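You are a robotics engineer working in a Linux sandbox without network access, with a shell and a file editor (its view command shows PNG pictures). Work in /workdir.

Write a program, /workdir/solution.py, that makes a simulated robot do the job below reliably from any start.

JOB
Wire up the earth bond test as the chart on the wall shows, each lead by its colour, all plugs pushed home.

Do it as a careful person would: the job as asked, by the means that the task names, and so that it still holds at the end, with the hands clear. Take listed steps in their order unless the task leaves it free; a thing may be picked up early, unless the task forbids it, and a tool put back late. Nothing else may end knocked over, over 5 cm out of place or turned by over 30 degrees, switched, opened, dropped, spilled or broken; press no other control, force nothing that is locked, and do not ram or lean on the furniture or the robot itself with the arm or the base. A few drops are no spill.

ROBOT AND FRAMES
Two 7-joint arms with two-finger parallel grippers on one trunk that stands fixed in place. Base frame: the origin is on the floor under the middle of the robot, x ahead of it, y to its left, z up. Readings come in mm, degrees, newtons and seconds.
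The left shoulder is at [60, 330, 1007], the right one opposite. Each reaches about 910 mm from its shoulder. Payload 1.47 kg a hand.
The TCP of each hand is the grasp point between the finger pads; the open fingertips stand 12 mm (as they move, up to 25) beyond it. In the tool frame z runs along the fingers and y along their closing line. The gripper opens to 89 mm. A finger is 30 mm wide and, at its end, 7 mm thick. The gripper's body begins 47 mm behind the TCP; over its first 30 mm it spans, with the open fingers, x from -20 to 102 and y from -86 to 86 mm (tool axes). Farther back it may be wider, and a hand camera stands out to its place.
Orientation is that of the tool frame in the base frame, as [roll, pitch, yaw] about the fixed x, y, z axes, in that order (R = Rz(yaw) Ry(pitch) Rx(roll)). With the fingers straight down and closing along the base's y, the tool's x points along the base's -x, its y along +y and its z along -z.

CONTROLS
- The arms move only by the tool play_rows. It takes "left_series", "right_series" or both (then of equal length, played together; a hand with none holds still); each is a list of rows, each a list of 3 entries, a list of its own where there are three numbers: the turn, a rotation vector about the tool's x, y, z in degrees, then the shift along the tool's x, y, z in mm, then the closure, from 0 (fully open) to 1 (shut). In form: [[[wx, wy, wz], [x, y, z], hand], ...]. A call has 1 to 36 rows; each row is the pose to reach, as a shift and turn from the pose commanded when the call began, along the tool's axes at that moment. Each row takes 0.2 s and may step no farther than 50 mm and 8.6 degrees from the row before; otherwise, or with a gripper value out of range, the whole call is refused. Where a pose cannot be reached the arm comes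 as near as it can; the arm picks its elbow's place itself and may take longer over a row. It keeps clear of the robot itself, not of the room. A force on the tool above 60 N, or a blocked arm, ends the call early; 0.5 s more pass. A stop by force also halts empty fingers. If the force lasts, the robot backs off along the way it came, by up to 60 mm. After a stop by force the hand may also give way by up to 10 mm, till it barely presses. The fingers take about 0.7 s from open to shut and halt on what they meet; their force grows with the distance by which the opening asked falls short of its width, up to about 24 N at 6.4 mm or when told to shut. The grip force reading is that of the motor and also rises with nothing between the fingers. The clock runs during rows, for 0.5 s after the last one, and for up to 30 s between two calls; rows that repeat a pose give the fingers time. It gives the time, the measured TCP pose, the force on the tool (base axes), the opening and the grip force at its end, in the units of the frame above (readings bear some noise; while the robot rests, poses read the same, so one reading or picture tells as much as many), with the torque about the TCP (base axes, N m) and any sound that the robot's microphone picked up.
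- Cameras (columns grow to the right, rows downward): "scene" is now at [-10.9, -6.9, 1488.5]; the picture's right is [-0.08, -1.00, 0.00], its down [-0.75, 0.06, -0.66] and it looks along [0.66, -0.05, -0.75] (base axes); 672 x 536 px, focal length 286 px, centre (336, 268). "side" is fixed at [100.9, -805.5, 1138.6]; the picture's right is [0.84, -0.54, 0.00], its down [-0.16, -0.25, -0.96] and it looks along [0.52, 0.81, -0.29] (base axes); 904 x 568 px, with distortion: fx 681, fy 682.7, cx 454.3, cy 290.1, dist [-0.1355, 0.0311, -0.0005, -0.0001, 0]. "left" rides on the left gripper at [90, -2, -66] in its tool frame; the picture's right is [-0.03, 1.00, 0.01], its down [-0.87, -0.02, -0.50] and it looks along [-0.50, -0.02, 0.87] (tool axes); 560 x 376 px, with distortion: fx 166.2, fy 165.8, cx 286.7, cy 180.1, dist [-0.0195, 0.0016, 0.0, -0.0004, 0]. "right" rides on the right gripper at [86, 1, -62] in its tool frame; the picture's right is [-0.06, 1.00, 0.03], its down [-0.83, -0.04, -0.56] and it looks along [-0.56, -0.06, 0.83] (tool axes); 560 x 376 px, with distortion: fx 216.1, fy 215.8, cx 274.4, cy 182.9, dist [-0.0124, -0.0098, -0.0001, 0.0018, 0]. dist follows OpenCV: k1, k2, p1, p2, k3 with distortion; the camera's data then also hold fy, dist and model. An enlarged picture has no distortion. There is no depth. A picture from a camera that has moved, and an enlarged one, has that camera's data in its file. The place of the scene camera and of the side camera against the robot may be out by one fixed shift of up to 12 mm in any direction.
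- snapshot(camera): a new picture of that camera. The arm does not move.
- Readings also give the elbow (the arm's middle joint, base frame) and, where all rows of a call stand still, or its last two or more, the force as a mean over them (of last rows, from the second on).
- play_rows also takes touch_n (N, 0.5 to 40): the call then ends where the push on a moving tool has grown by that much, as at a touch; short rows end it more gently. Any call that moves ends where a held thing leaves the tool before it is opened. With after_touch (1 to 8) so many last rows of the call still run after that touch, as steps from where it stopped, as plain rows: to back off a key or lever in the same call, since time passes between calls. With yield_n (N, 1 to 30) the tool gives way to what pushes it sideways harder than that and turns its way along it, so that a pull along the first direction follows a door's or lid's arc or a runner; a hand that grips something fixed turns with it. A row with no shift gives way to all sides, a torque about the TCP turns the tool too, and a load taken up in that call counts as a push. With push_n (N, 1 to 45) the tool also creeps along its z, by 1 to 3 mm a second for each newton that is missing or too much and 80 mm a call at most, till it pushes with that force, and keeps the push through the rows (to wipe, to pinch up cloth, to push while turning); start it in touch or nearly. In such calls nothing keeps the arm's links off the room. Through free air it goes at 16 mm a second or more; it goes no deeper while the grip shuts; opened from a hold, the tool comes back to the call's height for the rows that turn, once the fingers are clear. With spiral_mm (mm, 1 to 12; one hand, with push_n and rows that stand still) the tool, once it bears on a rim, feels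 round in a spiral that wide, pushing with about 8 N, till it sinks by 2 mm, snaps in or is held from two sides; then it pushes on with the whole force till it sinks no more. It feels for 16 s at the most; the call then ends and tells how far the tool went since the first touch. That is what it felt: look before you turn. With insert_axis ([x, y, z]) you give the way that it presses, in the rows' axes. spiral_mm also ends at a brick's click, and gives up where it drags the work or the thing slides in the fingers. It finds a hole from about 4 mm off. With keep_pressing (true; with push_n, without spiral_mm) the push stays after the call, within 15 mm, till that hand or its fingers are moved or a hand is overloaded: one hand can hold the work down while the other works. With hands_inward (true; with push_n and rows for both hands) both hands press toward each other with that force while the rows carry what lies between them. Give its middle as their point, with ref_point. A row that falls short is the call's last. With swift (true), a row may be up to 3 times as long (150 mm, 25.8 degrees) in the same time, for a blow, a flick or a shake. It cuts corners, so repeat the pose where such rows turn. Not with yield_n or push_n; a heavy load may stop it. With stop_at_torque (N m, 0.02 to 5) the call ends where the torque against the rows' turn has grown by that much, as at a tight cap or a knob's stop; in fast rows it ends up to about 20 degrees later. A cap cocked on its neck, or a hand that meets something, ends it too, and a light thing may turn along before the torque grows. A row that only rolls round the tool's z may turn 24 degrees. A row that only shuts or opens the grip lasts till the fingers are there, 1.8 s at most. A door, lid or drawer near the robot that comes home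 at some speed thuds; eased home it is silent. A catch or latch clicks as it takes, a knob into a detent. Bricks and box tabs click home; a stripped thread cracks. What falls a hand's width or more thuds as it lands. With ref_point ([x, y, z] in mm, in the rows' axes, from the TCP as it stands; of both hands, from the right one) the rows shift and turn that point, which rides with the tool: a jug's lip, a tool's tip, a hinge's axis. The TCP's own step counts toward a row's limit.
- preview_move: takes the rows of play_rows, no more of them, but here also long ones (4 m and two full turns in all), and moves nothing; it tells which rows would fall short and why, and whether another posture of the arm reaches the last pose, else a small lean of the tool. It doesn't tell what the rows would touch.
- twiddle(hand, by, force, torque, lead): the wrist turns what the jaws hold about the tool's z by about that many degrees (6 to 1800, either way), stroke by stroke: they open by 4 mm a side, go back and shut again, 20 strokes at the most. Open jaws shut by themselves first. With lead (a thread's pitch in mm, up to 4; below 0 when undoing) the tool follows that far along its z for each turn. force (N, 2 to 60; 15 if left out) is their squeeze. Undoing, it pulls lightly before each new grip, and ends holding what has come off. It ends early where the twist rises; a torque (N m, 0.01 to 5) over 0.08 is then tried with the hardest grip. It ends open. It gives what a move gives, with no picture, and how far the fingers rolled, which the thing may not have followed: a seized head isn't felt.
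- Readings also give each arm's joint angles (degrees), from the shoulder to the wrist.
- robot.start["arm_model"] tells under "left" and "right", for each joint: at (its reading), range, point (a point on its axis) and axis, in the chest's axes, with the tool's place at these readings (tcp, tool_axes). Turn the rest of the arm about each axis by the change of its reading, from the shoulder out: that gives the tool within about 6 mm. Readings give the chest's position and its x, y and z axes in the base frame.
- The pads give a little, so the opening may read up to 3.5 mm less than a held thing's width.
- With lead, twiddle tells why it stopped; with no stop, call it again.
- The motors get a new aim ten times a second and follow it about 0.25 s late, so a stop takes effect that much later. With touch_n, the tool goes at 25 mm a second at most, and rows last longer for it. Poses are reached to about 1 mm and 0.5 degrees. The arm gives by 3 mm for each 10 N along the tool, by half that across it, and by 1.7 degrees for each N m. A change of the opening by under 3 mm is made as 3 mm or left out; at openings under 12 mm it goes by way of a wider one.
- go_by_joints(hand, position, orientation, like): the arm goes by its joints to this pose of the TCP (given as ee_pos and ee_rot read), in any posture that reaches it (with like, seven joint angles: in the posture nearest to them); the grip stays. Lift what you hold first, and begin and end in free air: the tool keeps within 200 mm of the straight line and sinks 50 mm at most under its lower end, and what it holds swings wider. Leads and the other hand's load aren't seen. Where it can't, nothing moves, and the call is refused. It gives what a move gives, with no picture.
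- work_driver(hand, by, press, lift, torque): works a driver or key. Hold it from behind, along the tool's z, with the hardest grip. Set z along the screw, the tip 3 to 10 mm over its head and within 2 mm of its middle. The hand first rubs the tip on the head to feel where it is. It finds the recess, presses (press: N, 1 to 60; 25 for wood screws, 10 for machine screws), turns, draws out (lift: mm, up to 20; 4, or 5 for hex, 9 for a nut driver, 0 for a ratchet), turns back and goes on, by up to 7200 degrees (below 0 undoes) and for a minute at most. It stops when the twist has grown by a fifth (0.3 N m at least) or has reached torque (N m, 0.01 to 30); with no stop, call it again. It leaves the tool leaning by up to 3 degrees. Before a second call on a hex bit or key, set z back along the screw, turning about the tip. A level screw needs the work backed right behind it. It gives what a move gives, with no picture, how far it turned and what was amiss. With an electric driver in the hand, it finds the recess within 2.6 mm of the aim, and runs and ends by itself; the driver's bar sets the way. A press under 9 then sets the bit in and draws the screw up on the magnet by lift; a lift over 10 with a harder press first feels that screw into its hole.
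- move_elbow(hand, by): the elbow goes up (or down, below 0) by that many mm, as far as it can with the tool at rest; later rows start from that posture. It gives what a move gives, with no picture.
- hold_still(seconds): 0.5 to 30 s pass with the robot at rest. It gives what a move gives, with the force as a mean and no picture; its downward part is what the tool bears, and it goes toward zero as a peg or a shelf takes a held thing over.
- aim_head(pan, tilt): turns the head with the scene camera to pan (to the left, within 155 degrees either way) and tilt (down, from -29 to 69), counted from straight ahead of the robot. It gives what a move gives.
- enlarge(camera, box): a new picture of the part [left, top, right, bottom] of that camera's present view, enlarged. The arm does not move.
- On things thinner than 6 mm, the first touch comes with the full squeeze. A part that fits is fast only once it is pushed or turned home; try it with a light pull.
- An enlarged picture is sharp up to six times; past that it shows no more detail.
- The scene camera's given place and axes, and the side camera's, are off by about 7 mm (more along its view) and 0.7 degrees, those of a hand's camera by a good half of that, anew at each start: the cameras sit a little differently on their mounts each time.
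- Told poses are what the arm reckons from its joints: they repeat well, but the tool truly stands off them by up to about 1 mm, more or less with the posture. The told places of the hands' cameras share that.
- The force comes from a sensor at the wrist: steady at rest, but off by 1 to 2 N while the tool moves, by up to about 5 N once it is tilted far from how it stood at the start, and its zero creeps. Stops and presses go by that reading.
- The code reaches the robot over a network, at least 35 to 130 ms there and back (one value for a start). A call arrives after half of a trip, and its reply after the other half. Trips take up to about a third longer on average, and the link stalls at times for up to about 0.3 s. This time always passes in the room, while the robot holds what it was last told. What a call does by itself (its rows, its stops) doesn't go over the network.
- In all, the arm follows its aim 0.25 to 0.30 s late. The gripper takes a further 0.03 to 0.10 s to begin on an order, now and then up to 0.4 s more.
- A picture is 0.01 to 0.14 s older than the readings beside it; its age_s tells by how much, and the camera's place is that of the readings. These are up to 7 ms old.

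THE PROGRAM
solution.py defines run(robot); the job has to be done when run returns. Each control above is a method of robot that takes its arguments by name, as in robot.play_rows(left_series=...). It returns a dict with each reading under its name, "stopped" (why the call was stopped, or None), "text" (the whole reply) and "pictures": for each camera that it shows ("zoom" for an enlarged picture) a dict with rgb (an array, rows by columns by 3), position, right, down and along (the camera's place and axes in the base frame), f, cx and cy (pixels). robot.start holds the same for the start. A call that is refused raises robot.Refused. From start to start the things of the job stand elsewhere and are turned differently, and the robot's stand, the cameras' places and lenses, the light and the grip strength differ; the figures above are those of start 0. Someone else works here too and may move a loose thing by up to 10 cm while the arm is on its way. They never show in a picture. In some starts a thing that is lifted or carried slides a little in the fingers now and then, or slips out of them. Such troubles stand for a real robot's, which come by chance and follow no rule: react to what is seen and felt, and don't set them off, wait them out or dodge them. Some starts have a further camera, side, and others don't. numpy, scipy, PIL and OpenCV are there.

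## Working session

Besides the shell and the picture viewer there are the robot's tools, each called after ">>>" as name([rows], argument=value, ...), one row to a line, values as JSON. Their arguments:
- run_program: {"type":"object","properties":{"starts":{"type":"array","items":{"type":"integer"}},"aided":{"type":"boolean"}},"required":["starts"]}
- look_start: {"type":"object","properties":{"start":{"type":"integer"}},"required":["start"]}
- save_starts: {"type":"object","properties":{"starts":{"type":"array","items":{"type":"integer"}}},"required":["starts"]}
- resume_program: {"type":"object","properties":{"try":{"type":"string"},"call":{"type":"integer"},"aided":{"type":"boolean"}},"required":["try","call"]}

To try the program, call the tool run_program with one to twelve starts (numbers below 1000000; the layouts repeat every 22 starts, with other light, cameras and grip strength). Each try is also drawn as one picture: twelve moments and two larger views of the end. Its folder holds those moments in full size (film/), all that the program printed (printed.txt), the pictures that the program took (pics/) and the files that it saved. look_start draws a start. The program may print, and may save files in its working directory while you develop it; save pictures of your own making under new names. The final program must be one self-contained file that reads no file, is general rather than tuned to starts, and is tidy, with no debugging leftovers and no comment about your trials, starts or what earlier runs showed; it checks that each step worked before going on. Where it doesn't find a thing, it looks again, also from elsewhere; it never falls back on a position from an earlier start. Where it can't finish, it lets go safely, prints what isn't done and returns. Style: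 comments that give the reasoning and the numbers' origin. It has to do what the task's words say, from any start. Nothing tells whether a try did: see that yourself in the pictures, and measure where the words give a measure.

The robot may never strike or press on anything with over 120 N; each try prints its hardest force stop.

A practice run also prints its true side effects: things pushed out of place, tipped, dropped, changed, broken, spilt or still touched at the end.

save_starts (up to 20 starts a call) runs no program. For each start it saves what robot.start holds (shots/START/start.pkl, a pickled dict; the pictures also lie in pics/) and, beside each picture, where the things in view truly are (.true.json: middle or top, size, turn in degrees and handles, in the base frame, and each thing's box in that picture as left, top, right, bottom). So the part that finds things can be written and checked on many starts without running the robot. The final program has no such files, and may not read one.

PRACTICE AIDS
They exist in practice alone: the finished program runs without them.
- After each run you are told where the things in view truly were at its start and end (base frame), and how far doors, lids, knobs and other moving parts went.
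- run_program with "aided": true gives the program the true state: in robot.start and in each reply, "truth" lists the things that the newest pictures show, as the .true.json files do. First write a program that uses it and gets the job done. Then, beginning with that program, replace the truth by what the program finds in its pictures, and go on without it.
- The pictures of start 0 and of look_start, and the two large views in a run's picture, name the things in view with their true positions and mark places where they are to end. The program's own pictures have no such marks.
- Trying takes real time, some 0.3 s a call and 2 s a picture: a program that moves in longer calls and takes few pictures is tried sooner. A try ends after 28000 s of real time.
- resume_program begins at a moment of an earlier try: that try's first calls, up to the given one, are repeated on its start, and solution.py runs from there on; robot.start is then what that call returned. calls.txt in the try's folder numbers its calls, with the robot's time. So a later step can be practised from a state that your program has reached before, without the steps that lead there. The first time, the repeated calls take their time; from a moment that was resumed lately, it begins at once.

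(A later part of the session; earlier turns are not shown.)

View /workdir/view/a.png

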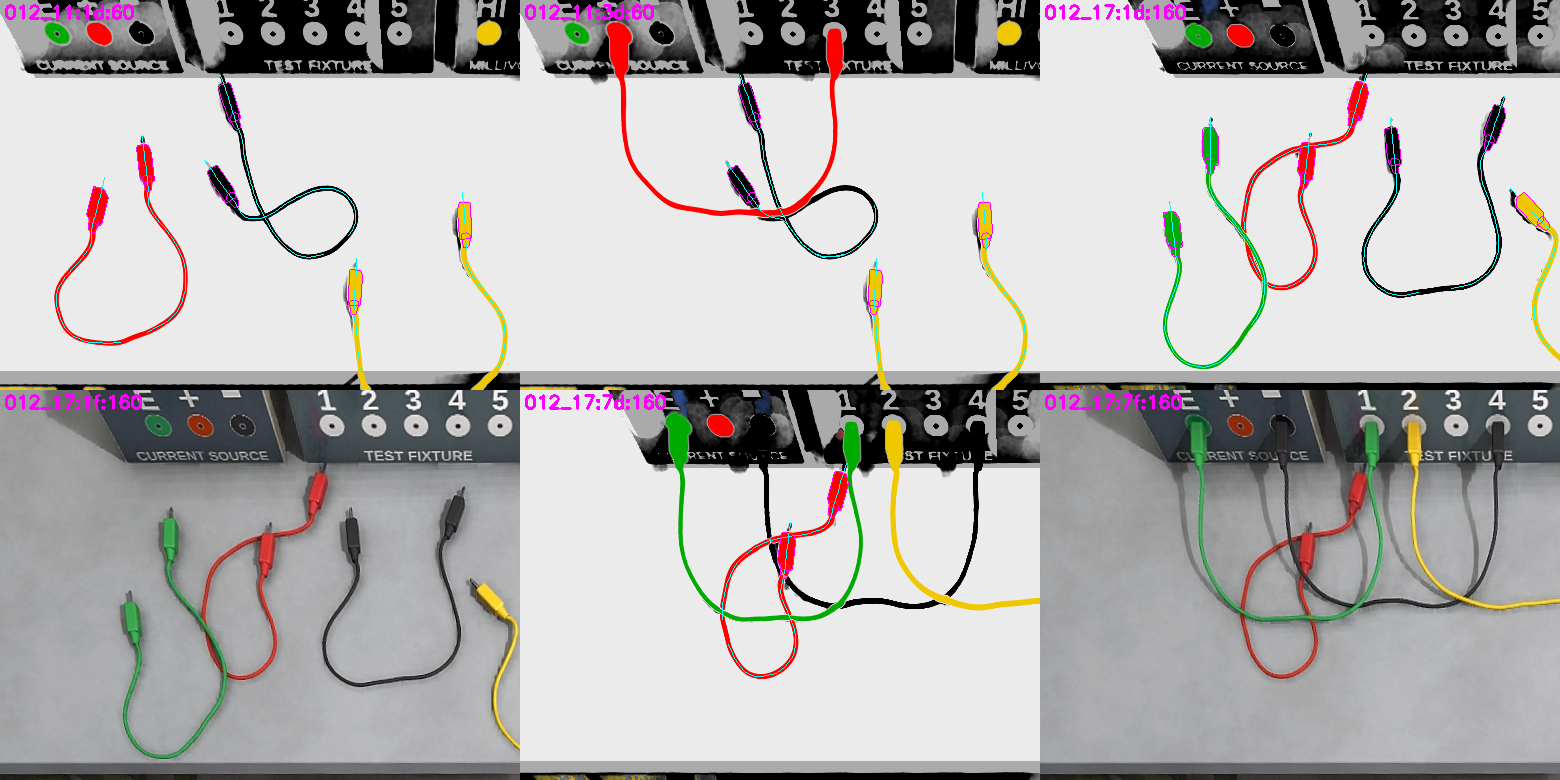

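```bash
cd /workdir && ls && wc -l src/*.py && cat dev/build.sh && ls -d runs/* 2>/dev/null | tail -5
```

```text
__pycache__
dev
exp
pics
runs
shots
solution.py
src
src_v1
start0
view
   12 src/00_head.py
   29 src/05_constants.py
   78 src/10_geometry.py
   79 src/20_kinematics.py
   35 src/25_hand.py
   58 src/30_view.py
   21 src/35_colour.py
  112 src/40_sockets.py
   28 src/45_chart.py
  212 src/50_map.py
  127 src/55_stereo.py
  112 src/60_arm.py
   71 src/65_calibrate.py
  260 src/70_plan.py
  178 src/80_skills.py
  269 src/90_job.py
 1681 total
#!/bin/bash
cd /workdir; cat src/*.py > dev/sol.py
if [ -n "$1" ]; then cat dev/sol.py $1 > solution.py; else cp dev/sol.py solution.py; fi
python3 -m py_compile solution.py
runs/012_start21
runs/013_start21
runs/014_start21
runs/015_start21
runs/016_start21
```

```bash
cd /workdir && cat src/00_head.py src/05_constants.py src/80_skills.py src/90_job.py
```

```text
import contextlib
import functools
import itertools
from dataclasses import dataclass

import cv2
import numpy as np
from numpy.linalg import inv, norm
from scipy import ndimage
from scipy.optimize import least_squares, minimize
from scipy.spatial.transform import Rotation

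COLOURS = ("green", "red", "black", "yellow", "blue")

# The eleven sockets lie in one level row. Offsets (mm, to the left of socket 3), the rings' radius
# and their colours were measured in hand-camera pictures; the row's place is found at each start.
SOCKET_NAMES = ("E", "+", "-", "1", "2", "3", "4", "5", "HI", "LO", "mA")
SOCKET_OFFSETS = np.array([245, 205, 165, 80, 40, 0, -40, -80, -165, -205, -245.0])
RING_RADIUS = 11.2
PANEL_RGB, WHITE_RGB = (62, 76, 80), (185, 188, 182)
RING_RGB = np.array([(50, 135, 70), (165, 55, 70), (52, 52, 52), *[WHITE_RGB] * 5,
                     (205, 160, 65), (55, 105, 165), WHITE_RGB])

# The furniture in the row's frame (x into the sockets, y to the left, z up, origin at socket 3), as
# measured in rectified pictures. Boxes are given by two corners.
SOCKET_HEIGHT = 43
BENCH_FRONT, BENCH_SIDE, WALL = -305, 500, 200
INSTRUMENTS = ((0, -286, -SOCKET_HEIGHT), (115, 286, 47))
OBSTACLES = np.array([INSTRUMENTS,
                      ((30, -265, 0), (95, 265, 75)),             # knobs and the specimen on top
                      ((WALL, -900, -99), (400, 900, 900)),
                      ((-400, 520, -99), (WALL, 900, 130)),       # things on the neighbouring benches
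                      ((-400, -900, -99), (WALL, -520, 130))], float)
# Joint moves may sink by 50 mm; from this height of the tool the fingers still clear the instruments.
TRAVEL_HEIGHT = 160

# A plug's frame has its origin where the pin leaves the square body, and x along the pin (mm).
PIN, BODY, BOOT, PLUG_WIDTH = 14, 30, 10, 12
CABLE_WIDTH, CABLE_LENGTH = 4, 340


# ---------------------------------------------------------------- handling a plug

LIGHT_TOUCH, SNAG = 3, 8        # N: above the sensor's wander while moving; a third of what unplugs a lead
FIRMEST_PUSH = 42               # N: what the stiffest push fits take


def lower(arm, goal):
    """Go down until the fingertips touch, at most 3 mm past the goal. Gives the height above the goal."""
    if arm.move(shifted(goal, 7 * UP), touch=SNAG):
        arm.move(shifted(goal, -3 * UP), speed=8, touch=LIGHT_TOUCH)
    return arm.tool[2, 3] - goal[2, 3]


def holding(arm, hold):
    if hold.on_body:
        return abs(arm.gap - PLUG_WIDTH) < 2
    return 0.5 < arm.gap < 2 * CABLE_WIDTH


def hover(plan):
    """Bring the opened fingers above the hold."""
    arm, (high, above, _) = plan.arm, plan.approach
    arm.travel(high, plan.posture)
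    arm.move(above, gap=plan.hold.gap, rest=1)
    if norm(arm.tool[:3, 3] - above[:3, 3]) > 3:
        raise Trouble("the hand didn't get above the plug")


def pick(plan):
    """Take hold as planned. Gives how much higher than planned the fingers are on the plug."""
    arm = plan.arm
    hover(plan)
    height = lower(arm, plan.approach[-1])
    if height > CABLE_WIDTH + 2:
        raise Trouble("something is under the fingers")
    arm.move(shifted(arm.aim, 0.7 * UP))        # so that the fingers don't scrape as they shut
    arm.move(gap=0, rest=1)
    if not holding(arm, plan.hold):
        raise Trouble(f"the fingers shut to {arm.gap} mm")
    # Up to 2 mm may as well be the survey's error. The pin then sags by about as much as the hand rose.
    return 2 * 0.7 + (height if height > 2 else height / 2)


def carry(plan):
    for goal in plan.carry:
        if norm(goal - plan.arm.aim) > 0.01:
            free = plan.arm.move(goal, touch=SNAG)
            if not holding(plan.arm, plan.hold):
                raise Trouble("the lead slipped out of the fingers")
            if not free:
                raise Trouble("the lead is caught")


class Insertion:
    """Puts a held plug into a socket. Depths are the plug's shoulder's: 0 is home, -PIN the first touch.

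    held is the tool's pose in the plug's frame, as far as it is known.
    """

    # Where to feel for the hole (mm, to the left and up); its mouth catches the pin from about 1.3 mm off.
    # The fingers centre the plug from side to side, but it can sit askew between them, so the search is
    # mostly up and down.
    PROBES = np.vstack([grid([0], [0, 2, -2, 4, -4]), grid([2, -2], [1, -1]), grid([0], [6, -6, 8, -8, 10, -10])])

    def __init__(self, arm, socket, held):
        self.arm, self.socket, self.held = arm, socket, held
        self.unloaded = arm.force, arm.torque
        self.snapped = False

    def at(self, depth):
        return self.socket @ pose([depth, 0, 0]) @ self.held

    def depth(self):
        return within(self.socket, (self.arm.tool @ inv(self.held))[:3, 3])[0]

    def load(self):
        """The force on the plug (N) and the torque about the socket's mouth (N m), in the socket's axes."""
        force = self.arm.force - self.unloaded[0]
        lever = (self.arm.tool[:3, 3] - self.socket[:3, 3]) / 1000
        torque = self.arm.torque - self.unloaded[1] + np.cross(lever, force)
        return force @ self.socket[:3, :3], torque @ self.socket[:3, :3]

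    def creep(self, goal, touch=None):
        done = self.arm.move(goal, speed=8, touch=touch)
        self.snapped |= "snap" in self.arm.heard
        return done

    def correct(self, shift, spin):
        """Shift the hand across the socket (mm) and turn it about the pin's end (degrees about y and z)."""
        self.held = pose([PIN - 2, *shift], turn_matrix([0, *spin])) @ pose([2 - PIN, 0, 0]) @ self.held

    def caught(self):
        """Whether the pin is in the hole: only then does it resist a step aside (about 1.5 N a mm)."""
        start = self.arm.tool
        self.creep(shifted(start, self.socket[:3, :3] @ [-1.2, 4, 0]))
        resisted = self.load()[0][1] < -2
        if resisted:
            self.creep(start)
        return resisted

    def find_hole(self):
        arm, straight = self.arm, self.held
        if not arm.move(self.at(-STAND_OFF), touch=SNAG):
            raise Trouble("something is in front of the socket")
        for left, up in self.PROBES:
            # The first millimetre may be a shift; more means that the plug has pivoted in the fingers.
            self.held = straight
            pivoted = up - np.clip(up / 2, -1, 1)
            self.correct([left, up], [-np.degrees(pivoted / (PIN + PLUGGING_HOLDS[0])), 0])
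            arm.settle(self.at(-PIN - 6))
            if arm.gap < PLUG_WIDTH - 2:
                raise Trouble("the plug slipped out of the fingers")
            self.unloaded = arm.force, arm.torque
            # The pin slides in with about 6 N for all but its last 5 mm; on the rim it stops at once.
            self.creep(self.at(-5), touch=9)
            if self.snapped or self.caught():
                return
            arm.move(self.at(-STAND_OFF), speed=30, rest=1)
        raise Trouble("the pin didn't find the hole")

    def at_panel(self):
        points = within(self.socket, apply(self.arm.tool, hand_points(PLUG_WIDTH)))
        return points[points[:, 2] < INSTRUMENTS[1][2] + 5, 0].max() > -1.5

    def press_home(self):
        """Push on in steps of about 6 N until the plug snaps in. Ends with the arm relaxed.

        The pin jams if it is 2 degrees out of line, so the hand gives way to side forces and torques.
        """
        depth = self.depth()
        for _ in range(30):
            force, torque = self.load()
            if self.snapped or -force[0] > FIRMEST_PUSH or self.at_panel():
                break
            self.correct(0.4 * force[1:], 4 * np.clip(torque[1:], -0.6, 0.6))
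            depth += 2.5 * (norm(torque[1:]) < 0.2)
            if not self.creep(self.at(depth)):
                break
        if self.snapped:
            self.creep(self.at(depth + 4.5))        # the stop lies 1.5 mm past the snap
        # With the push still on the arm's spring, the hand would jump at the panel as it lets go.
        self.arm.move(shifted(self.arm.tool, -0.5 * self.socket[:3, 0]), speed=20, rest=1)
        return self.snapped


def regrip(arm, tool):
    """Shut the fingers at another place on a plug that sticks in its socket."""
    arm.move(gap=20, rest=1)
    if not arm.move(tool, touch=SNAG):
        raise Trouble("something is in the fingers' way")
    arm.move(gap=0, rest=1)
    if arm.gap < CABLE_WIDTH:
        raise Trouble("no plug was felt in the socket")


def push_from_behind(plan, socket):
    """Finish a plug that sticks in its socket, or else draw it out again.

    Shut on its tapered boot, the fingers can't slide along it.
    """
    arm, held = plan.arm, inv(plan.hold.frame) @ plan.approach[-1]
    arm.move(gap=20, rest=1)
    insertion = Insertion(arm, socket, BOOT_HOLD @ held)
    regrip(arm, insertion.at(0))
    if not insertion.press_home():
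        regrip(arm, socket @ pose([-PLUGGING_HOLDS[0], 0, 0]) @ held)
        arm.move(shifted(arm.aim, -40 * socket[:3, 0]), speed=10, touch=35)
        raise Trouble("the plug didn't go home")


def plug_in(plan, socket, raised_by):
    held = pose([-plan.hold.back, 0, raised_by]) @ inv(plan.hold.frame) @ plan.approach[-1]
    insertion = Insertion(plan.arm, socket, held)
    insertion.find_hole()
    if not insertion.press_home():
        push_from_behind(plan, socket)


# ---------------------------------------------------------------- the job

class Job:
    """Works in rounds: look at the whole bench, then plug in one plug or lay one where it can be taken."""

    ROUNDS = 50         # ten plugs, with ample room for detours and second tries

    def __init__(self, robot):
        self.setbacks = (Trouble, robot.Refused)
        self.head = Head(robot)
        self.arms = [Arm(robot, "left"), Arm(robot, "right")]
        self.row, self.wiring = None, {}
        self.seated = {}                # socket: colour
        self.failures = []              # places where a try went wrong
        self.repushed = []              # sockets whose plug was pushed again
        self.detours = dict.fromkeys(COLOURS, 0)

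    def park(self):
        for arm in self.arms:
            arm.park()

    def prepare(self):
        """Read the chart, measure the sockets and calibrate the three cameras on them."""
        rough = locate_row(self.head)
        self.wiring = look_at_chart(self.head, rough)
        for arm in self.arms:
            survey_by_hand(arm, rough)
            arm.park()
        rows = [arm.survey.row for arm in self.arms]
        if norm(rows[0][:3, 3] - rows[1][:3, 3]) > 6:
            raise Trouble("the hands don't agree on where the sockets are")
        row = level_pose(np.mean(rows, axis=0)[:3, 3], np.mean([yaw_of(row) for row in rows]))
        calibrate_head(self.head, rough, row)
        self.row = row

    def planner(self):
        return Planner(self.row, self.arms, self.seated, self.failures)

    def open_sockets(self, colour):
        return [socket for socket in self.wiring[colour] if socket not in self.seated]

    def seats(self, *colours):
        """The frames of the filled sockets: all, or those of the given colours."""
        return [self.head.survey.socket(socket) for socket, colour in self.seated.items()
                if colour in (colours or COLOURS)]

    def overview(self):
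        """The head's map of the whole bench."""
        halves = [grid([BENCH_FRONT, 120], [-60 * side, BENCH_SIDE * side], [-SOCKET_HEIGHT]) for side in (1, -1)]
        return BenchMap([self.head.look(apply(self.row, half)) for half in halves], self.row,
                        (BENCH_FRONT - 15, -BENCH_SIDE), (170, BENCH_SIDE), 1, self.seats())

    def close_up(self, arm, tool, region, step):
        """A hand's map of what lies round the region's points."""
        arm.travel(tool)
        arm.move(gap=20, rest=1)
        corners = within(self.row, region)[:, :2]
        fingertips = apply(arm.tool, grid([FINGER_HALF], [-20, 20], [FINGER_TIP]))
        return BenchMap([arm.look(region)], self.row, corners.min(axis=0) - 20, corners.max(axis=0) + 20,
                        step, self.seats(), fingertips)

    def sweep(self):
        """Maps of the bench's thirds from the hands, for what the head can't see."""
        for across in (0, 310, -310):
            tool = self.row @ hand_pose([-90, across, 250], 0, 5)
            region = apply(self.row, grid([BENCH_FRONT, 60], [across - 190, across + 190], [-SOCKET_HEIGHT]))
            arm = self.planner().nearest_first(tool[:3, 3])[0]
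            if arm.kinematics.posture(tool) is not None:
                bench = self.close_up(arm, tool, region, 1)
                arm.park()
                yield bench

    def failures_at(self, plug):
        return sum(norm(plug.course - failure, axis=1).min() < 12 for failure in self.failures)

    def loose_plugs(self, bench):
        """The plugs that are still wanted, by colour, without those that have failed time and again."""
        plugs = {}
        for colour in filter(self.open_sockets, COLOURS):
            found = [plug for plug in bench.plugs(colour) if self.failures_at(plug) < 4]
            found.sort(key=lambda plug: 0.1 * self.failures_at(plug) - plug.quality)
            plugs[colour] = found[:len(self.open_sockets(colour))]
        return plugs

    def find_plugs(self, far):
        """A map and the loose plugs in it. Where none shows from anywhere, the cables lead to them."""
        for bench in itertools.chain([far], self.sweep()):
            plugs = self.loose_plugs(bench)
            if any(plugs.values()):
                return bench, plugs
        self.failures.clear()
        return far, {colour: [far.far_end(colour, seat) for seat in self.seats(colour)] for colour in plugs}

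    def choose(self, far, plugs):
        """The next plug and its target."""
        options = []
        for rank, colour in enumerate(lead_order(far, plugs, self.wiring, self.row)):
            sockets = self.open_sockets(colour)
            for plug in plugs[colour]:
                other = next((other for other in plugs[colour] if other is not plug), None)
                cost = 0.8 * self.failures_at(plug) ** 2
                if len(sockets) == 1:
                    # A lead that is begun is finished first: till then it lies across the others.
                    tether = apply(self.seats(colour)[0], PLUG_AXIS[-1])
                    options.append((cost - 2, plug, Target(sockets[0], tether, tethered=True)))
                elif other is None:
                    socket = min(sockets, key=lambda i: norm(self.head.survey.socket(i)[:3, 3] - plug.middle))
                    options.append((cost + rank + 0.5, plug, Target(socket)))
                else:
                    # The left end goes to the left socket, or the loop gets twisted. The ends may lie
                    # crossed, so the way that the cable curls counts for more than where they are.
                    aside = (within(plug.frame, other.middle)[1] - within(other.frame, plug.middle)[1]) / 2
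                    right = other.curl - plug.curl + 90 * np.tanh(aside / 30) > 0
                    socket = sockets[int(right)]
                    # That end goes first which needn't pass over the other one.
                    room = (within(self.row, other.middle)[1] - SOCKET_OFFSETS[socket]) * (1 if right else -1)
                    cost += rank + np.clip((150 - room) / 300, 0, 0.9)
                    options.append((cost, plug, Target(socket, apply(other.frame, PLUG_AXIS[-1]))))
        if not options:
            raise Trouble("no loose plug was found")
        return min(options, key=lambda option: option[0])[1:]

    def inspect(self, arm, plug, far, others):
        """Look at a plug from above. Gives it anew, and its holds with what is in their way."""
        region = (plug.course[:26, None] + grid([-45, 45], [-45, 45], [0])).reshape(-1, 3)
        near = self.close_up(*self.planner().viewpoint([arm], plug.course[6]), region, 0.5)
        seen = plug if plug.hidden else confirm(plug, far, near)
        if seen is None:
            raise Trouble(f"the {plug.colour} plug isn't where it was seen")
        course, sure = follow_height(seen, far, near)
        pins = [apply(other.frame, grid(range(PIN), [-1, 0, 1], [-1, 1])) for other in others]
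        around = np.vstack([carve(seen, course, [far, near]), *pins])
        holds = possible_holds(seen, course, sure, far.frame[2, 3])
        for hold in holds:
            hold.clutter = clutter(hold, around)
        return seen, holds

    def step(self, far):
        """Plug in one plug, or lay one where it can be taken better."""
        bench, plugs = self.find_plugs(far)
        plug, target = self.choose(bench, plugs)
        others = [other for group in plugs.values() for other in group if other is not plug]
        planner = self.planner()

        @functools.cache
        def spots():
            free = free_spots(far, self.row, plug, target)
            return list(itertools.islice((spot for spot in free if planner.handy(spot, target.socket)), 24)) or free

        reluctance = 0.8 + 0.5 * self.detours[plug.colour]
        place = plug.course[0]
        try:
            holds = possible_holds(plug, plug.course, np.ones(len(plug.course)), bench.frame[2, 3])
            arm = planner.plan(self.arms, plug, holds, target, spots, reluctance).arm
            seen, holds = self.inspect(arm, plug, bench, others)
            plan = planner.plan([arm], seen, holds, target, spots, reluctance)
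            place = plan.hold.frame[:3, 3]
            with self.letting_go(plan, target.socket):
                raised_by = pick(plan)
                carry(plan)
                if plan.plugging:
                    plug_in(plan, arm.survey.socket(target.socket), raised_by)
                    self.seated[target.socket] = plug.colour
                self.detours[plug.colour] = 0 if plan.plugging else self.detours[plug.colour] + 1
        except self.setbacks:
            self.failures.append(place)
            raise

    def push_again(self, socket, colour):
        self.repushed.append(socket)
        self.seated.pop(socket, None)
        plan = self.planner().behind(socket)
        self.park()
        with self.letting_go(plan, socket):
            hover(plan)
            push_from_behind(plan, plan.arm.survey.socket(socket))
            self.seated[socket] = colour

    @contextlib.contextmanager
    def letting_go(self, plan, socket):
        """However the work on a plug ends, the hand is then empty and above the bench."""
        try:
            yield
        finally:
            if plan.arm.closure == 1 and plan.arm.gap > 0.5 and socket not in self.seated:
                self.put_down(plan)
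            self.withdraw(plan.arm)

    def put_down(self, plan):
        """Lower what is held on to the bench where it is, though not right at the panel."""
        arm, planner = plan.arm, self.planner()
        x, y, z = within(self.row, arm.tool[:3, 3])
        if x > -85 and abs(y) < INSTRUMENTS[1][1] and z > 5:
            arm.move(planner.at(arm.tool, x=-85), touch=SNAG)
        above_axis = plan.approach[-1][2, 3] - plan.hold.frame[2, 3]
        arm.move(planner.at(arm.tool, z=above_axis + PLUG_WIDTH / 2 - SOCKET_HEIGHT + 2), touch=SNAG)

    def withdraw(self, arm):
        """Let go and rise straight out of the leads, then on and a little back to where joint moves are safe."""
        planner = self.planner()
        if arm.closure == 1:
            arm.move(gap=max(arm.gap + 10, 20))
        for height, back in ((45, 0), (70, 0), (TRAVEL_HEIGHT, 40)):
            x, _, z = within(self.row, arm.tool[:3, 3])
            if z < height:
                # A twisted cable can wedge its plug between the fingers, so above the leads they open wide.
                wide = (gap for gap in (80, 60, 40) if z > 40 and planner.clear([arm.tool], gap))
                arm.move(planner.at(arm.tool, x - back, height), gap=next(wide, None),
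                         touch=None if back else SNAG)

    def check_seats(self, far):
        """Compare the sockets with the record. Gives one whose plug is in but not known to be home."""
        for colour, sockets in self.wiring.items():
            for socket in sockets:
                sureness = sticks_in(far, colour, self.head.survey.socket(socket))
                if socket not in self.seated:
                    if sureness > 1 and self.repushed.count(socket) < 3:
                        return socket, colour
                elif sureness < 0.5 and len(far.plugs(colour)) > len(self.open_sockets(colour)):
                    print(f"The {colour} plug has come out of socket {SOCKET_NAMES[socket]}.")
                    del self.seated[socket]
        return None

    def check_depths(self):
        """Look down on all plugs from close by. Gives one that a pull on its cable has drawn part way out."""
        for group in np.split(np.arange(len(SOCKET_OFFSETS)), [3, 8]):      # the three instruments
            sockets = [socket for socket in group if socket in self.seated]
            across = SOCKET_OFFSETS[group]
            region = apply(self.row, grid([-60, 30], [across.min() - 25, across.max() + 25], [0]))
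            planner, middle = self.planner(), region.mean(axis=0)
            arm, tool = planner.viewpoint(planner.nearest_first(middle), middle)
            near = self.close_up(arm, tool, region, 0.5)
            arm.park()
            for socket in sockets:
                depth = seat_depth(near, self.seated[socket], arm.survey.socket(socket))
                if depth < -2 and self.repushed.count(socket) < 2:
                    return socket, self.seated[socket]
        return None

    def work(self):
        """True once all plugs are home."""
        for _ in range(self.ROUNDS):
            try:
                self.park()
                if self.row is None:
                    self.prepare()
                far = self.overview()
                proud = self.check_seats(far)
                if proud is None and any(map(self.open_sockets, COLOURS)):
                    self.step(far)
                    continue
                proud = proud or self.check_depths()
                if proud is None:
                    return True
                self.push_again(*proud)
            except self.setbacks as trouble:
                print(f"Trying again: {trouble}.")
        return False


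def run(robot):
    job = Job(robot)
    if job.work():
        print("All five leads are plugged in as the chart shows.")
        return
    with contextlib.suppress(*job.setbacks):
        job.park()
    missing = [f"{colour} in {SOCKET_NAMES[socket]}" for colour in job.wiring for socket in job.open_sockets(colour)]
    print("Not done:", ", ".join(missing) or ("the last check of the plugs" if job.wiring else "any of the leads"))
```

```bash
cd /workdir && cat src/50_map.py src/55_stereo.py src/60_arm.py
```

```text
# ---------------------------------------------------------------- plugs and leads on the bench

def round_section(x, radius):
    angles = np.linspace(0, 2 * np.pi, 12, endpoint=False)
    return np.column_stack([np.full(12, x), radius * np.cos(angles), radius * np.sin(angles)])


# The coloured parts of a plug as convex point sets: the body with its edges rounded by about a
# millimetre, the tapered boot, and the first bit of cable. The last two tell back from front.
PLUG_PARTS = (np.vstack([grid([-BODY + cut[0], -cut[0]], [cut[1] - 6, 6 - cut[1]], [cut[2] - 6, 6 - cut[2]])
                         for cut in 1.3 * (1 - np.eye(3))]),
              np.vstack([round_section(-BODY, 4.5), round_section(-BODY - BOOT, 3)]),
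              np.vstack([round_section(-BODY - BOOT - x, CABLE_WIDTH / 2) for x in (0, 4)]))
COURSE_STEP = 5
PLUG_AXIS = grid(-np.arange(0, BODY + BOOT + 1, COURSE_STEP), [0], [0])


@dataclass(eq=False)
class Plug:
    colour: str
    frame: np.ndarray
    quality: float          # how well it matches a plug's outline and colour, from 0 to 1
    course: np.ndarray      # points along the plug and its cable, COURSE_STEP apart from the origin on
    lying: bool = True      # flat on the bench
    hidden: bool = False    # only guessed, from where its cable goes out of sight

    @property
    def middle(self):
        return apply(self.frame, [-BODY / 2, 0, 0])

    @property
    def curl(self):
        """By how many degrees the cable bends to the left on its way from the plug."""
        return wrap(np.diff(bearing(np.diff(self.course, axis=0)))).sum()


class BenchMap:
    """Pictures from one place, redrawn as seen from above at the height of a lying plug's axis."""

    def __init__(self, views, row, low, high, step, seated=(), hand=None):
        """low and high are corners in the row's frame; seated plugs and the hand's points are left out."""
        self.frame = row @ pose([*low, PLUG_WIDTH / 2 - SOCKET_HEIGHT])
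        self.step, self.eye = step, views[0].eye
        xs, ys = (np.arange(a, b, step) for a, b in zip(low, high))
        self.shape = (len(xs), len(ys))
        points = apply(self.frame, grid(xs - low[0], ys - low[1], [0])).reshape(*self.shape, 3)
        on_bench = ((xs > BENCH_FRONT + 3) & (xs < WALL - 20))[:, None] & (np.abs(ys) < BENCH_SIDE - 5)
        hiding = [apply(row, grid(*np.transpose(INSTRUMENTS) + [-1.5, 1.5]))]
        in_sight = on_bench & ~self.outline(hiding)

        self.shown = np.zeros(self.shape, bool)
        self.rgb = np.zeros((*self.shape, 3), np.float32)
        self.masks = {colour: np.zeros(self.shape, np.float32) for colour in COLOURS}
        for view in views:
            shown = view.shows(points)
            if hand is not None:
                shown &= view.project(points)[..., 1] < view.project(hand)[:, 1].min() - 5
            if (shown & in_sight).any():
                rgb, new = view.sample(points), shown & ~self.shown
                self.rgb[new] = rgb[new]
                for colour, mask in colour_masks(rgb, shown & in_sight, 36 / step).items():
                    self.masks[colour][new] = mask[new]
                self.shown |= shown
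        self.known = self.shown & in_sight
        self.seated = self.outline([apply(socket, grid([-BODY - BOOT, 0], [-9, 9], [-9, 9]))
                                    for socket in seated])

    def cells(self, points):
        """Where points appear in the map, as (row, column): a raised one shifts away from the camera."""
        local, eye = within(self.frame, points), within(self.frame, self.eye)
        return (eye[:2] + (local - eye)[..., :2] * eye[2] / (eye[2] - local[..., 2:])) / self.step

    def place(self, cell):
        return apply(self.frame, [cell[0] * self.step, cell[1] * self.step, 0])

    @staticmethod
    def at(image, cells):
        table = cells.reshape(len(cells), -1, 2).astype(np.float32)
        values = cv2.remap(image.astype(np.float32, copy=False), table[..., 1], table[..., 0], cv2.INTER_LINEAR)
        return values.reshape(cells.shape[:-1] + image.shape[2:])

    def read(self, image, points):
        return self.at(image, self.cells(points))

    def outline(self, solids, shape=None, origin=0):
        """The cells that convex solids cover, in the map or in a window of it."""
        image = np.zeros(shape or self.shape, np.uint8)
        for solid in solids:
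            corners = np.round((self.cells(solid) - origin)[:, ::-1] * 16).astype(np.int32)
            cv2.fillConvexPoly(image, cv2.convexHull(corners), 1, shift=4)
        return image > 0

    def others(self, colour):
        return np.max([mask for name, mask in self.masks.items() if name != colour], axis=0)

    def evidence(self, colour):
        """1 on this colour, -1 on bare bench, about 0 where it could be hidden."""
        own = self.masks[colour]
        return ((2 * own - 1 + 0.8 * np.minimum(self.others(colour), 1 - own)) * self.known).astype(np.float32)

    def plugs(self, colour):
        """The loose plugs of a colour, the clearest first."""
        evidence = self.evidence(colour)
        thick = opened((self.masks[colour] > 0.4) & self.known & ~self.seated, 7 / self.step)
        # A cable across a plug cuts it in two; the dilation joins the halves.
        blobs, count = ndimage.label(cv2.dilate(thick.astype(np.uint8), disc(9 / self.step)))
        found = []
        for label in range(1, count + 1):
            cells = np.argwhere((blobs == label) & thick)
            if len(cells) * self.step ** 2 < 0.3 * BODY * PLUG_WIDTH:
                continue
            for filled, frame in self.fit_plugs(evidence * ~self.seated, cells):
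                frame, strength = refine([self], colour, frame, lying=True)
                if filled > 0.25 and strength > 0.25:
                    course = self.trace(evidence, frame, CABLE_LENGTH // 2)
                    found.append(Plug(colour, frame, strength * np.sqrt(filled), course))
        found.sort(key=lambda plug: -plug.quality)
        return [plug for i, plug in enumerate(found)
                if all(norm(plug.middle - other.middle) > 0.8 * PLUG_WIDTH for other in found[:i])]

    def far_end(self, colour, socket):
        """A guess at the loose plug of a lead, by following the cable from its plug in a socket."""
        boot = self.place(self.cells(apply(socket, PLUG_AXIS[-1])))
        start = level_pose(boot, yaw_of(socket)) @ pose(-PLUG_AXIS[-1])
        course = self.trace(self.evidence(colour), start, CABLE_LENGTH)[::-1]
        frame = level_pose(course[0], bearing(course[0] - course[4])) @ pose(-PLUG_AXIS[-1])
        return Plug(colour, frame, 0, np.vstack([apply(frame, PLUG_AXIS), course[1:35]]), lying=False, hidden=True)

    def hidden_by(self, plug, colour):
        """Whether a cable of that colour crosses over this plug's half of its lead, from 0 to 1."""
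        points = np.linspace(plug.course[:-1], plug.course[1:], COURSE_STEP, endpoint=False)
        covered = cv2.dilate(self.masks[colour], disc(9 / self.step)) * (self.masks[plug.colour] < 0.3)
        return min(self.read(covered, points).sum() / CABLE_WIDTH, 1)

    def fit_plugs(self, evidence, cells):
        """Explain a blob by one plug, or by two that touch. Gives (quality, frame) for each."""
        half = int(40 / self.step)
        low = np.maximum(cells.min(axis=0) - half, 0)
        high = cells.max(axis=0) + half
        window = evidence[low[0]:high[0], low[1]:high[1]]
        middle = cells.mean(axis=0)
        allowed = np.zeros(window.shape, np.uint8)
        allowed[tuple((cells - low).T)] = 1
        allowed = cv2.dilate(allowed, disc(7 / self.step))

        def frame_at(cell, yaw):
            return level_pose(self.place(cell), yaw) @ pose([BODY / 2, 0, 0])

        def covered(frame, shape=window.shape, origin=low):
            return self.outline([apply(frame, part) for part in PLUG_PARTS], shape, origin)

        @functools.cache
        def template(yaw):
            image = covered(frame_at(middle, yaw), (2 * half + 1,) * 2, middle - half).astype(np.float32)
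            return cv2.GaussianBlur(image / image.sum(), (0, 0), 1)

        def best_at(image, yaw):
            score = cv2.filter2D(image, -1, template(yaw), borderType=cv2.BORDER_CONSTANT) * allowed
            cell = np.unravel_index(score.argmax(), score.shape)
            return score[cell], yaw, frame_at(low + cell, yaw)

        def best(image, yaws=range(0, 360, 10)):
            return max((best_at(image, yaw) for yaw in yaws), key=lambda fit: fit[0])

        def refined(image, fit):
            return best(image, range(fit[1] - 8, fit[1] + 9, 2))

        def without(fit):
            return np.where(covered(fit[2]), np.minimum(window, 0), window)

        fits = [refined(window, best(window))]
        if best(without(fits[0]))[0] > 0.3:
            pairs = []
            for first in sorted((best_at(window, yaw) for yaw in range(0, 360, 20)), key=lambda fit: -fit[0])[:8]:
                second = best(without(first))
                for _ in range(2):
                    first = refined(without(second), first)
                    second = refined(without(first), second)
                pairs.append((window[covered(first[2]) | covered(second[2])].sum(), [first, second]))
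            pair = max(pairs, key=lambda pair: pair[0])[1]
            if min(fit[0] for fit in pair) > 0.45:
                fits = pair
        return [(window[covered(frame)].mean(), frame) for _, _, frame in fits]

    def trace(self, evidence, frame, length):
        """Follow the cable back from a plug by a beam search that favours its colour and gentle bends."""
        paths, scores = apply(frame, PLUG_AXIS)[None], np.zeros(1)
        headings = np.array([np.radians(yaw_of(frame) + 180)])
        bends = np.radians([-40, -28, -18, -11, -5, 0, 5, 11, 18, 28, 40])
        ridge = cv2.GaussianBlur(evidence, (0, 0), 1 / self.step)
        for index in range(length // COURSE_STEP):
            parents = np.repeat(np.arange(len(paths)), len(bends))
            bend = np.tile(bends, len(paths))
            headings = headings[parents] + bend
            # Over its first 40 mm the cable sinks from the plug's axis to the bench.
            ends = paths[parents, -1] + COURSE_STEP * np.column_stack(
                [np.cos(headings), np.sin(headings), np.full(len(bend), -0.1 * (index < 8))])
            scores = scores[parents] + self.read(ridge, ends) - 3 * bend ** 2
            # Only the best path to each place is kept, or the beam would fill up with near twins.
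            order = np.argsort(-scores)[:400]
            places = np.round(np.column_stack([ends[order, :2] / 1.5, headings[order] / 0.2]))
            keep = order[np.sort(np.unique(places, axis=0, return_index=True)[1])[:80]]
            paths = np.concatenate([paths[parents[keep]], ends[keep, None]], axis=1)
            headings, scores = headings[keep], scores[keep]
        # The trace ends where 10 mm of it are bare bench, or 90 mm are hidden.
        values = self.read(ridge, paths[0])
        for end in range(len(PLUG_AXIS), len(values)):
            if values[end:end + 2].max() < -0.5 or values[end:end + 18].max() < 0.1:
                return paths[0][:end]
        return paths[0]


def edge_strength(bench, colour, frame, band):
    """How sharply a plug's outline shows in a map, from 0 to 1, over that many mm to either side.

    Any change of brightness counts as well as the fall of the plug's colour, as a black plug's shadow
    can be as dark as the plug.
    """
    total, length = 0, 0
    for part in PLUG_PARTS[:2]:
        corners = cv2.convexHull(bench.cells(apply(frame, part)).astype(np.float32))[:, 0]
        sides = np.roll(corners, -1, axis=0) - corners
        points = corners[:, None] + sides[:, None] * np.linspace(0.04, 0.96, 12)[:, None]
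        outward = unit(sides[:, None, ::-1] * [1, -1]) * band / bench.step
        inner, outer = points - outward, points + outward
        change = norm(log_colour(bench.at(bench.rgb, inner)) - log_colour(bench.at(bench.rgb, outer)), axis=2)
        fall = bench.at(bench.masks[colour], inner) - bench.at(bench.masks[colour], outer)
        total += (np.tanh(change / 0.7) + fall).mean(axis=1) @ norm(sides, axis=1) / 2
        length += norm(sides, axis=1).sum()
    return total / length


def refine(maps, colour, frame, lying):
    """Fit a plug's outline to several maps at once; a lying plug keeps its height and stays level.

    Gives the frame and the mean strength of its edges.
    """
    def moved(values):
        x, y, yaw, z, pitch = np.r_[values, 0, 0][:5]       # 3 degrees move the ends by about 1 mm
        return frame @ pose([x - BODY / 2, y, z], turn_matrix([0, 3 * pitch, 3 * yaw])) @ pose([BODY / 2, 0, 0])

    def weakness(values, band):
        return -np.mean([edge_strength(bench, colour, moved(values), band) for bench in maps])

    starts = grid([-3, 0, 3], [-6, -3, 0, 3, 6], [-3, 0, 3]) if lying else grid([-3, 0, 3], [0], [-4, 0, 4], [0], [-7, 0, 7])
    values = min(starts, key=lambda values: weakness(values, 2))
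    for band in (1.6, 0.8):
        fit = minimize(weakness, values, (band,), "Nelder-Mead",
                       options={"initial_simplex": np.vstack([values, values + band * np.eye(len(values))]),
                                "xatol": 0.05, "fatol": 1e-3})
        values = fit.x
    return moved(values), -fit.fun


def raised(points, eye, height):
    """Where points truly are if they are that much higher than was assumed in seeing them from eye."""
    rays = eye - points
    return points + rays * height / rays[..., 2:]


def confirm(plug, far, near):
    """The plug from the head's map as the hand's map shows it too, or None if it isn't there.

    Only if it lies flat on the bench do the two agree on where it is.
    """
    frame, strength = refine([near], plug.colour, plug.frame, lying=True)
    if (strength > 0.35 and norm(apply(frame, [-BODY / 2, 0, 0]) - plug.middle) < 4
            and abs(wrap(yaw_of(frame) - yaw_of(plug.frame))) < 5):
        return Plug(plug.colour, frame, plug.quality, plug.course)
    frame = max((shifted(plug.frame, raised(plug.middle, far.eye, height) - plug.middle) for height in range(0, 60, 2)),
                key=lambda frame: edge_strength(near, plug.colour, frame, 3))
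    frame, _ = refine([far, near], plug.colour, frame, lying=False)
    if edge_strength(near, plug.colour, frame, 1.6) < 0.4:
        return None
    lying = apply(frame, [-BODY / 2, 0, 0])[2] < near.frame[2, 3] + 3 and abs(frame[2, 0]) < 0.15
    return Plug(plug.colour, frame, plug.quality, plug.course, lying)


def follow_height(plug, far, near):
    """The plug's course at the heights where both maps show the cable, and whether they do there."""
    heights = np.arange(-2, 50, 2.0)
    choices = np.stack([raised(plug.course, far.eye, height) for height in heights], axis=1)
    shows = near.read(cv2.GaussianBlur(near.masks[plug.colour], (0, 0), 1 / near.step), choices)
    # The best smooth path through the choices, by dynamic programming; in doubt the cable is low.
    steepness = 0.03 * np.subtract.outer(heights, heights) ** 2
    total, links = -0.1 * np.abs(choices[3, :, 2] - plug.middle[2]), []
    for scores in shows:
        links.append((total - steepness).argmax(axis=1))
        total = (total - steepness).max(axis=1) + scores - 0.004 * np.abs(heights)
    path = [total.argmax()]
    for link in links[:0:-1]:
        path.append(link[path[-1]])
    chosen = np.arange(len(path)), path[::-1]
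    return choices[chosen], shows[chosen] > 0.4


def carve(plug, course, maps):
    """Points of all that lies or hangs round a plug: where every map shows the same colour.

    The plug itself and the given course of its cable are left out.
    """
    middle = course[:25].mean(axis=0)
    span = np.arange(-110, 110, 2.0)
    points = (grid(span, span, np.arange(-4, 56, 3)) + [*middle[:2], maps[0].frame[2, 3]]).reshape(len(span), -1, 3)
    own = [apply(plug.frame, grid([-BODY - BOOT, 2], [-8, 8], [-6, 7]))]
    own += [(ends[:, None] + grid([-4, 4], [-4, 4], [0])).reshape(-1, 3)
            for ends in np.stack([course[8:-1], course[9:]], axis=1)]
    taken = np.zeros(points.shape[:2], bool)
    cells = [bench.cells(points) for bench in maps]
    known = [bench.at(bench.known, where) > 0.9 for bench, where in zip(maps, cells)]
    for colour in COLOURS:
        agreed = np.any(known, axis=0)
        for bench, where, seen in zip(maps, cells, known):
            mask = bench.masks[colour] * ~bench.outline(own) if colour == plug.colour else bench.masks[colour]
            if colour == "black":
                mask = mask * (cv2.dilate(bench.others(colour), disc(14 / bench.step)) < 0.5)      # their shadows
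            agreed &= ~seen | (bench.at(cv2.dilate(mask, disc(2 / bench.step)), where) > 0.5)
        taken |= agreed
    return points[taken]


def sticks_in(bench, colour, socket):
    """How surely a plug of that colour sticks in a socket, home or not: above 1 yes, under 0.5 no.

    Its outline has to show, and its boot's colour against the bench, where black can be told too.
    """
    boot = apply(socket, grid(range(-48, -36, 2), range(-4, 5), [0])).reshape(6, -1, 3)
    coloured = bench.read(bench.masks[colour], boot).max(axis=1).mean()
    outlined = max(edge_strength(bench, colour, socket @ pose(shift), 1.2)
                   for shift in grid(range(-10, 2), [-0.7, 0, 0.7], [0]))
    return min(coloured / 0.8, outlined / 0.3)


def seat_depth(bench, colour, socket):
    """How far the plug in a socket stands out of it, as a depth: 0 is home. Needs a view from above."""
    shifts = grid(np.arange(-12, 2.1, 0.5), [-0.6, 0, 0.6], [0])
    return max(shifts, key=lambda shift: edge_strength(bench, colour, socket @ pose(shift), 1))[0]


# ---------------------------------------------------------------- moving and looking

class Trouble(Exception):
    """A step didn't work; the message says which."""


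class Camera:
    """A camera with what it has learnt of the sockets and of its own mounting."""

    def __init__(self, robot, name):
        self.robot, self.name = robot, name
        self.whole = View(robot.start["pictures"][name])
        self.survey = Survey(np.eye(4))

    def look(self, points):
        """An enlarged view, free of distortion, that just holds the points."""
        self.whole.correct(self.survey.correction)
        pixels = np.clip(self.whole.project(points), 0, self.whole.size)
        low, high = pixels.min(axis=0), pixels.max(axis=0)
        size = self.whole.size * max(1 / 6, *((high - low) / self.whole.size))
        corner = np.clip((low + high - size) / 2, 0, self.whole.size - size)
        reply = self.robot.enlarge(camera=self.name, box=[int(edge) for edge in np.r_[corner, corner + size]])
        return View(reply["pictures"]["zoom"], self.survey.correction)


class Head(Camera):
    def __init__(self, robot):
        super().__init__(robot, "scene")

    def aim(self, pan, tilt):
        self.robot.aim_head(pan=float(pan), tilt=float(tilt))
        self.whole = View(self.robot.snapshot(camera="scene")["pictures"]["scene"])


class Arm(Camera):
    """One arm with its hand's camera, moved by poses in the base frame."""

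    def __init__(self, robot, side):
        super().__init__(robot, side)
        self.kinematics = Kinematics(robot.start, side)
        self.outward = self.kinematics.outward
        self.mount = None
        self.note(robot.start)
        self.aim, self.closure = self.tool, 0.0
        self.parked = False

    def note(self, reply):
        side = self.name
        self.tool = pose(reply[side + "_ee_pos"],
                         Rotation.from_euler("xyz", reply[side + "_ee_rot"], degrees=True).as_matrix())
        self.gap = reply[side + "_finger_gap"]
        self.force = np.array(reply[side + "_force"])
        self.torque = np.array(reply[side + "_wrist_torque"])
        self.joints = np.array(reply[side + "_joint angles"])
        self.heard = " ".join(line for line in reply["text"].splitlines() if line.startswith("heard"))
        if self.mount is None:
            self.mount = inv(self.tool) @ self.whole.told
        self.whole.told = self.tool @ self.mount

    def move(self, *goals, gap=None, speed=200, rest=0, touch=None):
        """Go straight through the goals (mm/s), then rest that many rows. False if a force ended it."""
        if gap is not None:
            self.closure = 1 - gap / FULL_GAP
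        poses = interpolate(self.aim, goals or [self.aim], 0.2 * speed, 7.5)
        poses += poses[-1:] * rest
        for first in range(0, len(poses), 36):
            part = poses[first:first + 36]
            steps = [inv(self.aim) @ goal for goal in part]
            arguments = {self.name + "_series": [[turn_vector(step[:3, :3]).tolist(), step[:3, 3].tolist(),
                                                  self.closure] for step in steps]}
            if touch:
                arguments["touch_n"] = touch
            reply = self.robot.play_rows(**arguments)
            self.note(reply)
            self.aim, self.parked = part[-1], False
            if reply["stopped"]:
                self.aim = self.tool
                return False
        return True

    def settle(self, goal):
        """In free air: take out what is left between the measured pose and the goal."""
        self.aim = self.tool
        self.move(goal, speed=30, rest=2)

    def travel(self, goal, posture=None):
        """Go by the joints to a pose well above the bench."""
        posture = self.kinematics.posture(goal) if posture is None else posture
        if posture is None:
            raise Trouble(f"the {self.name} arm can't reach")
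        go = functools.partial(
            self.robot.go_by_joints, hand=self.name, position=goal[:3, 3].tolist(), like=posture.tolist(),
            orientation=Rotation.from_matrix(goal[:3, :3]).as_euler("xyz", degrees=True).tolist())
        try:
            reply = go()
        except self.robot.Refused:
            # From higher up and nearer the goal, the joints have more room to swing.
            halfway = (self.tool[:3, 3] + goal[:3, 3]) / 2
            self.move(shifted(self.tool, 60 * UP), pose(halfway + 60 * UP, self.tool[:3, :3]))
            reply = go()
        self.note(reply)
        self.aim, self.parked = self.tool, False
        if reply["stopped"] or norm(self.tool[:3, 3] - goal[:3, 3]) > 10:
            raise Trouble(f"the {self.name} arm was stopped on its way")

    def park(self):
        """Out to the side: clear of the bench, the other arm and the head's view."""
        if not self.parked:
            self.travel(hand_pose([330, 560 * self.outward, 1060], 55 * self.outward))
            self.parked = True
```

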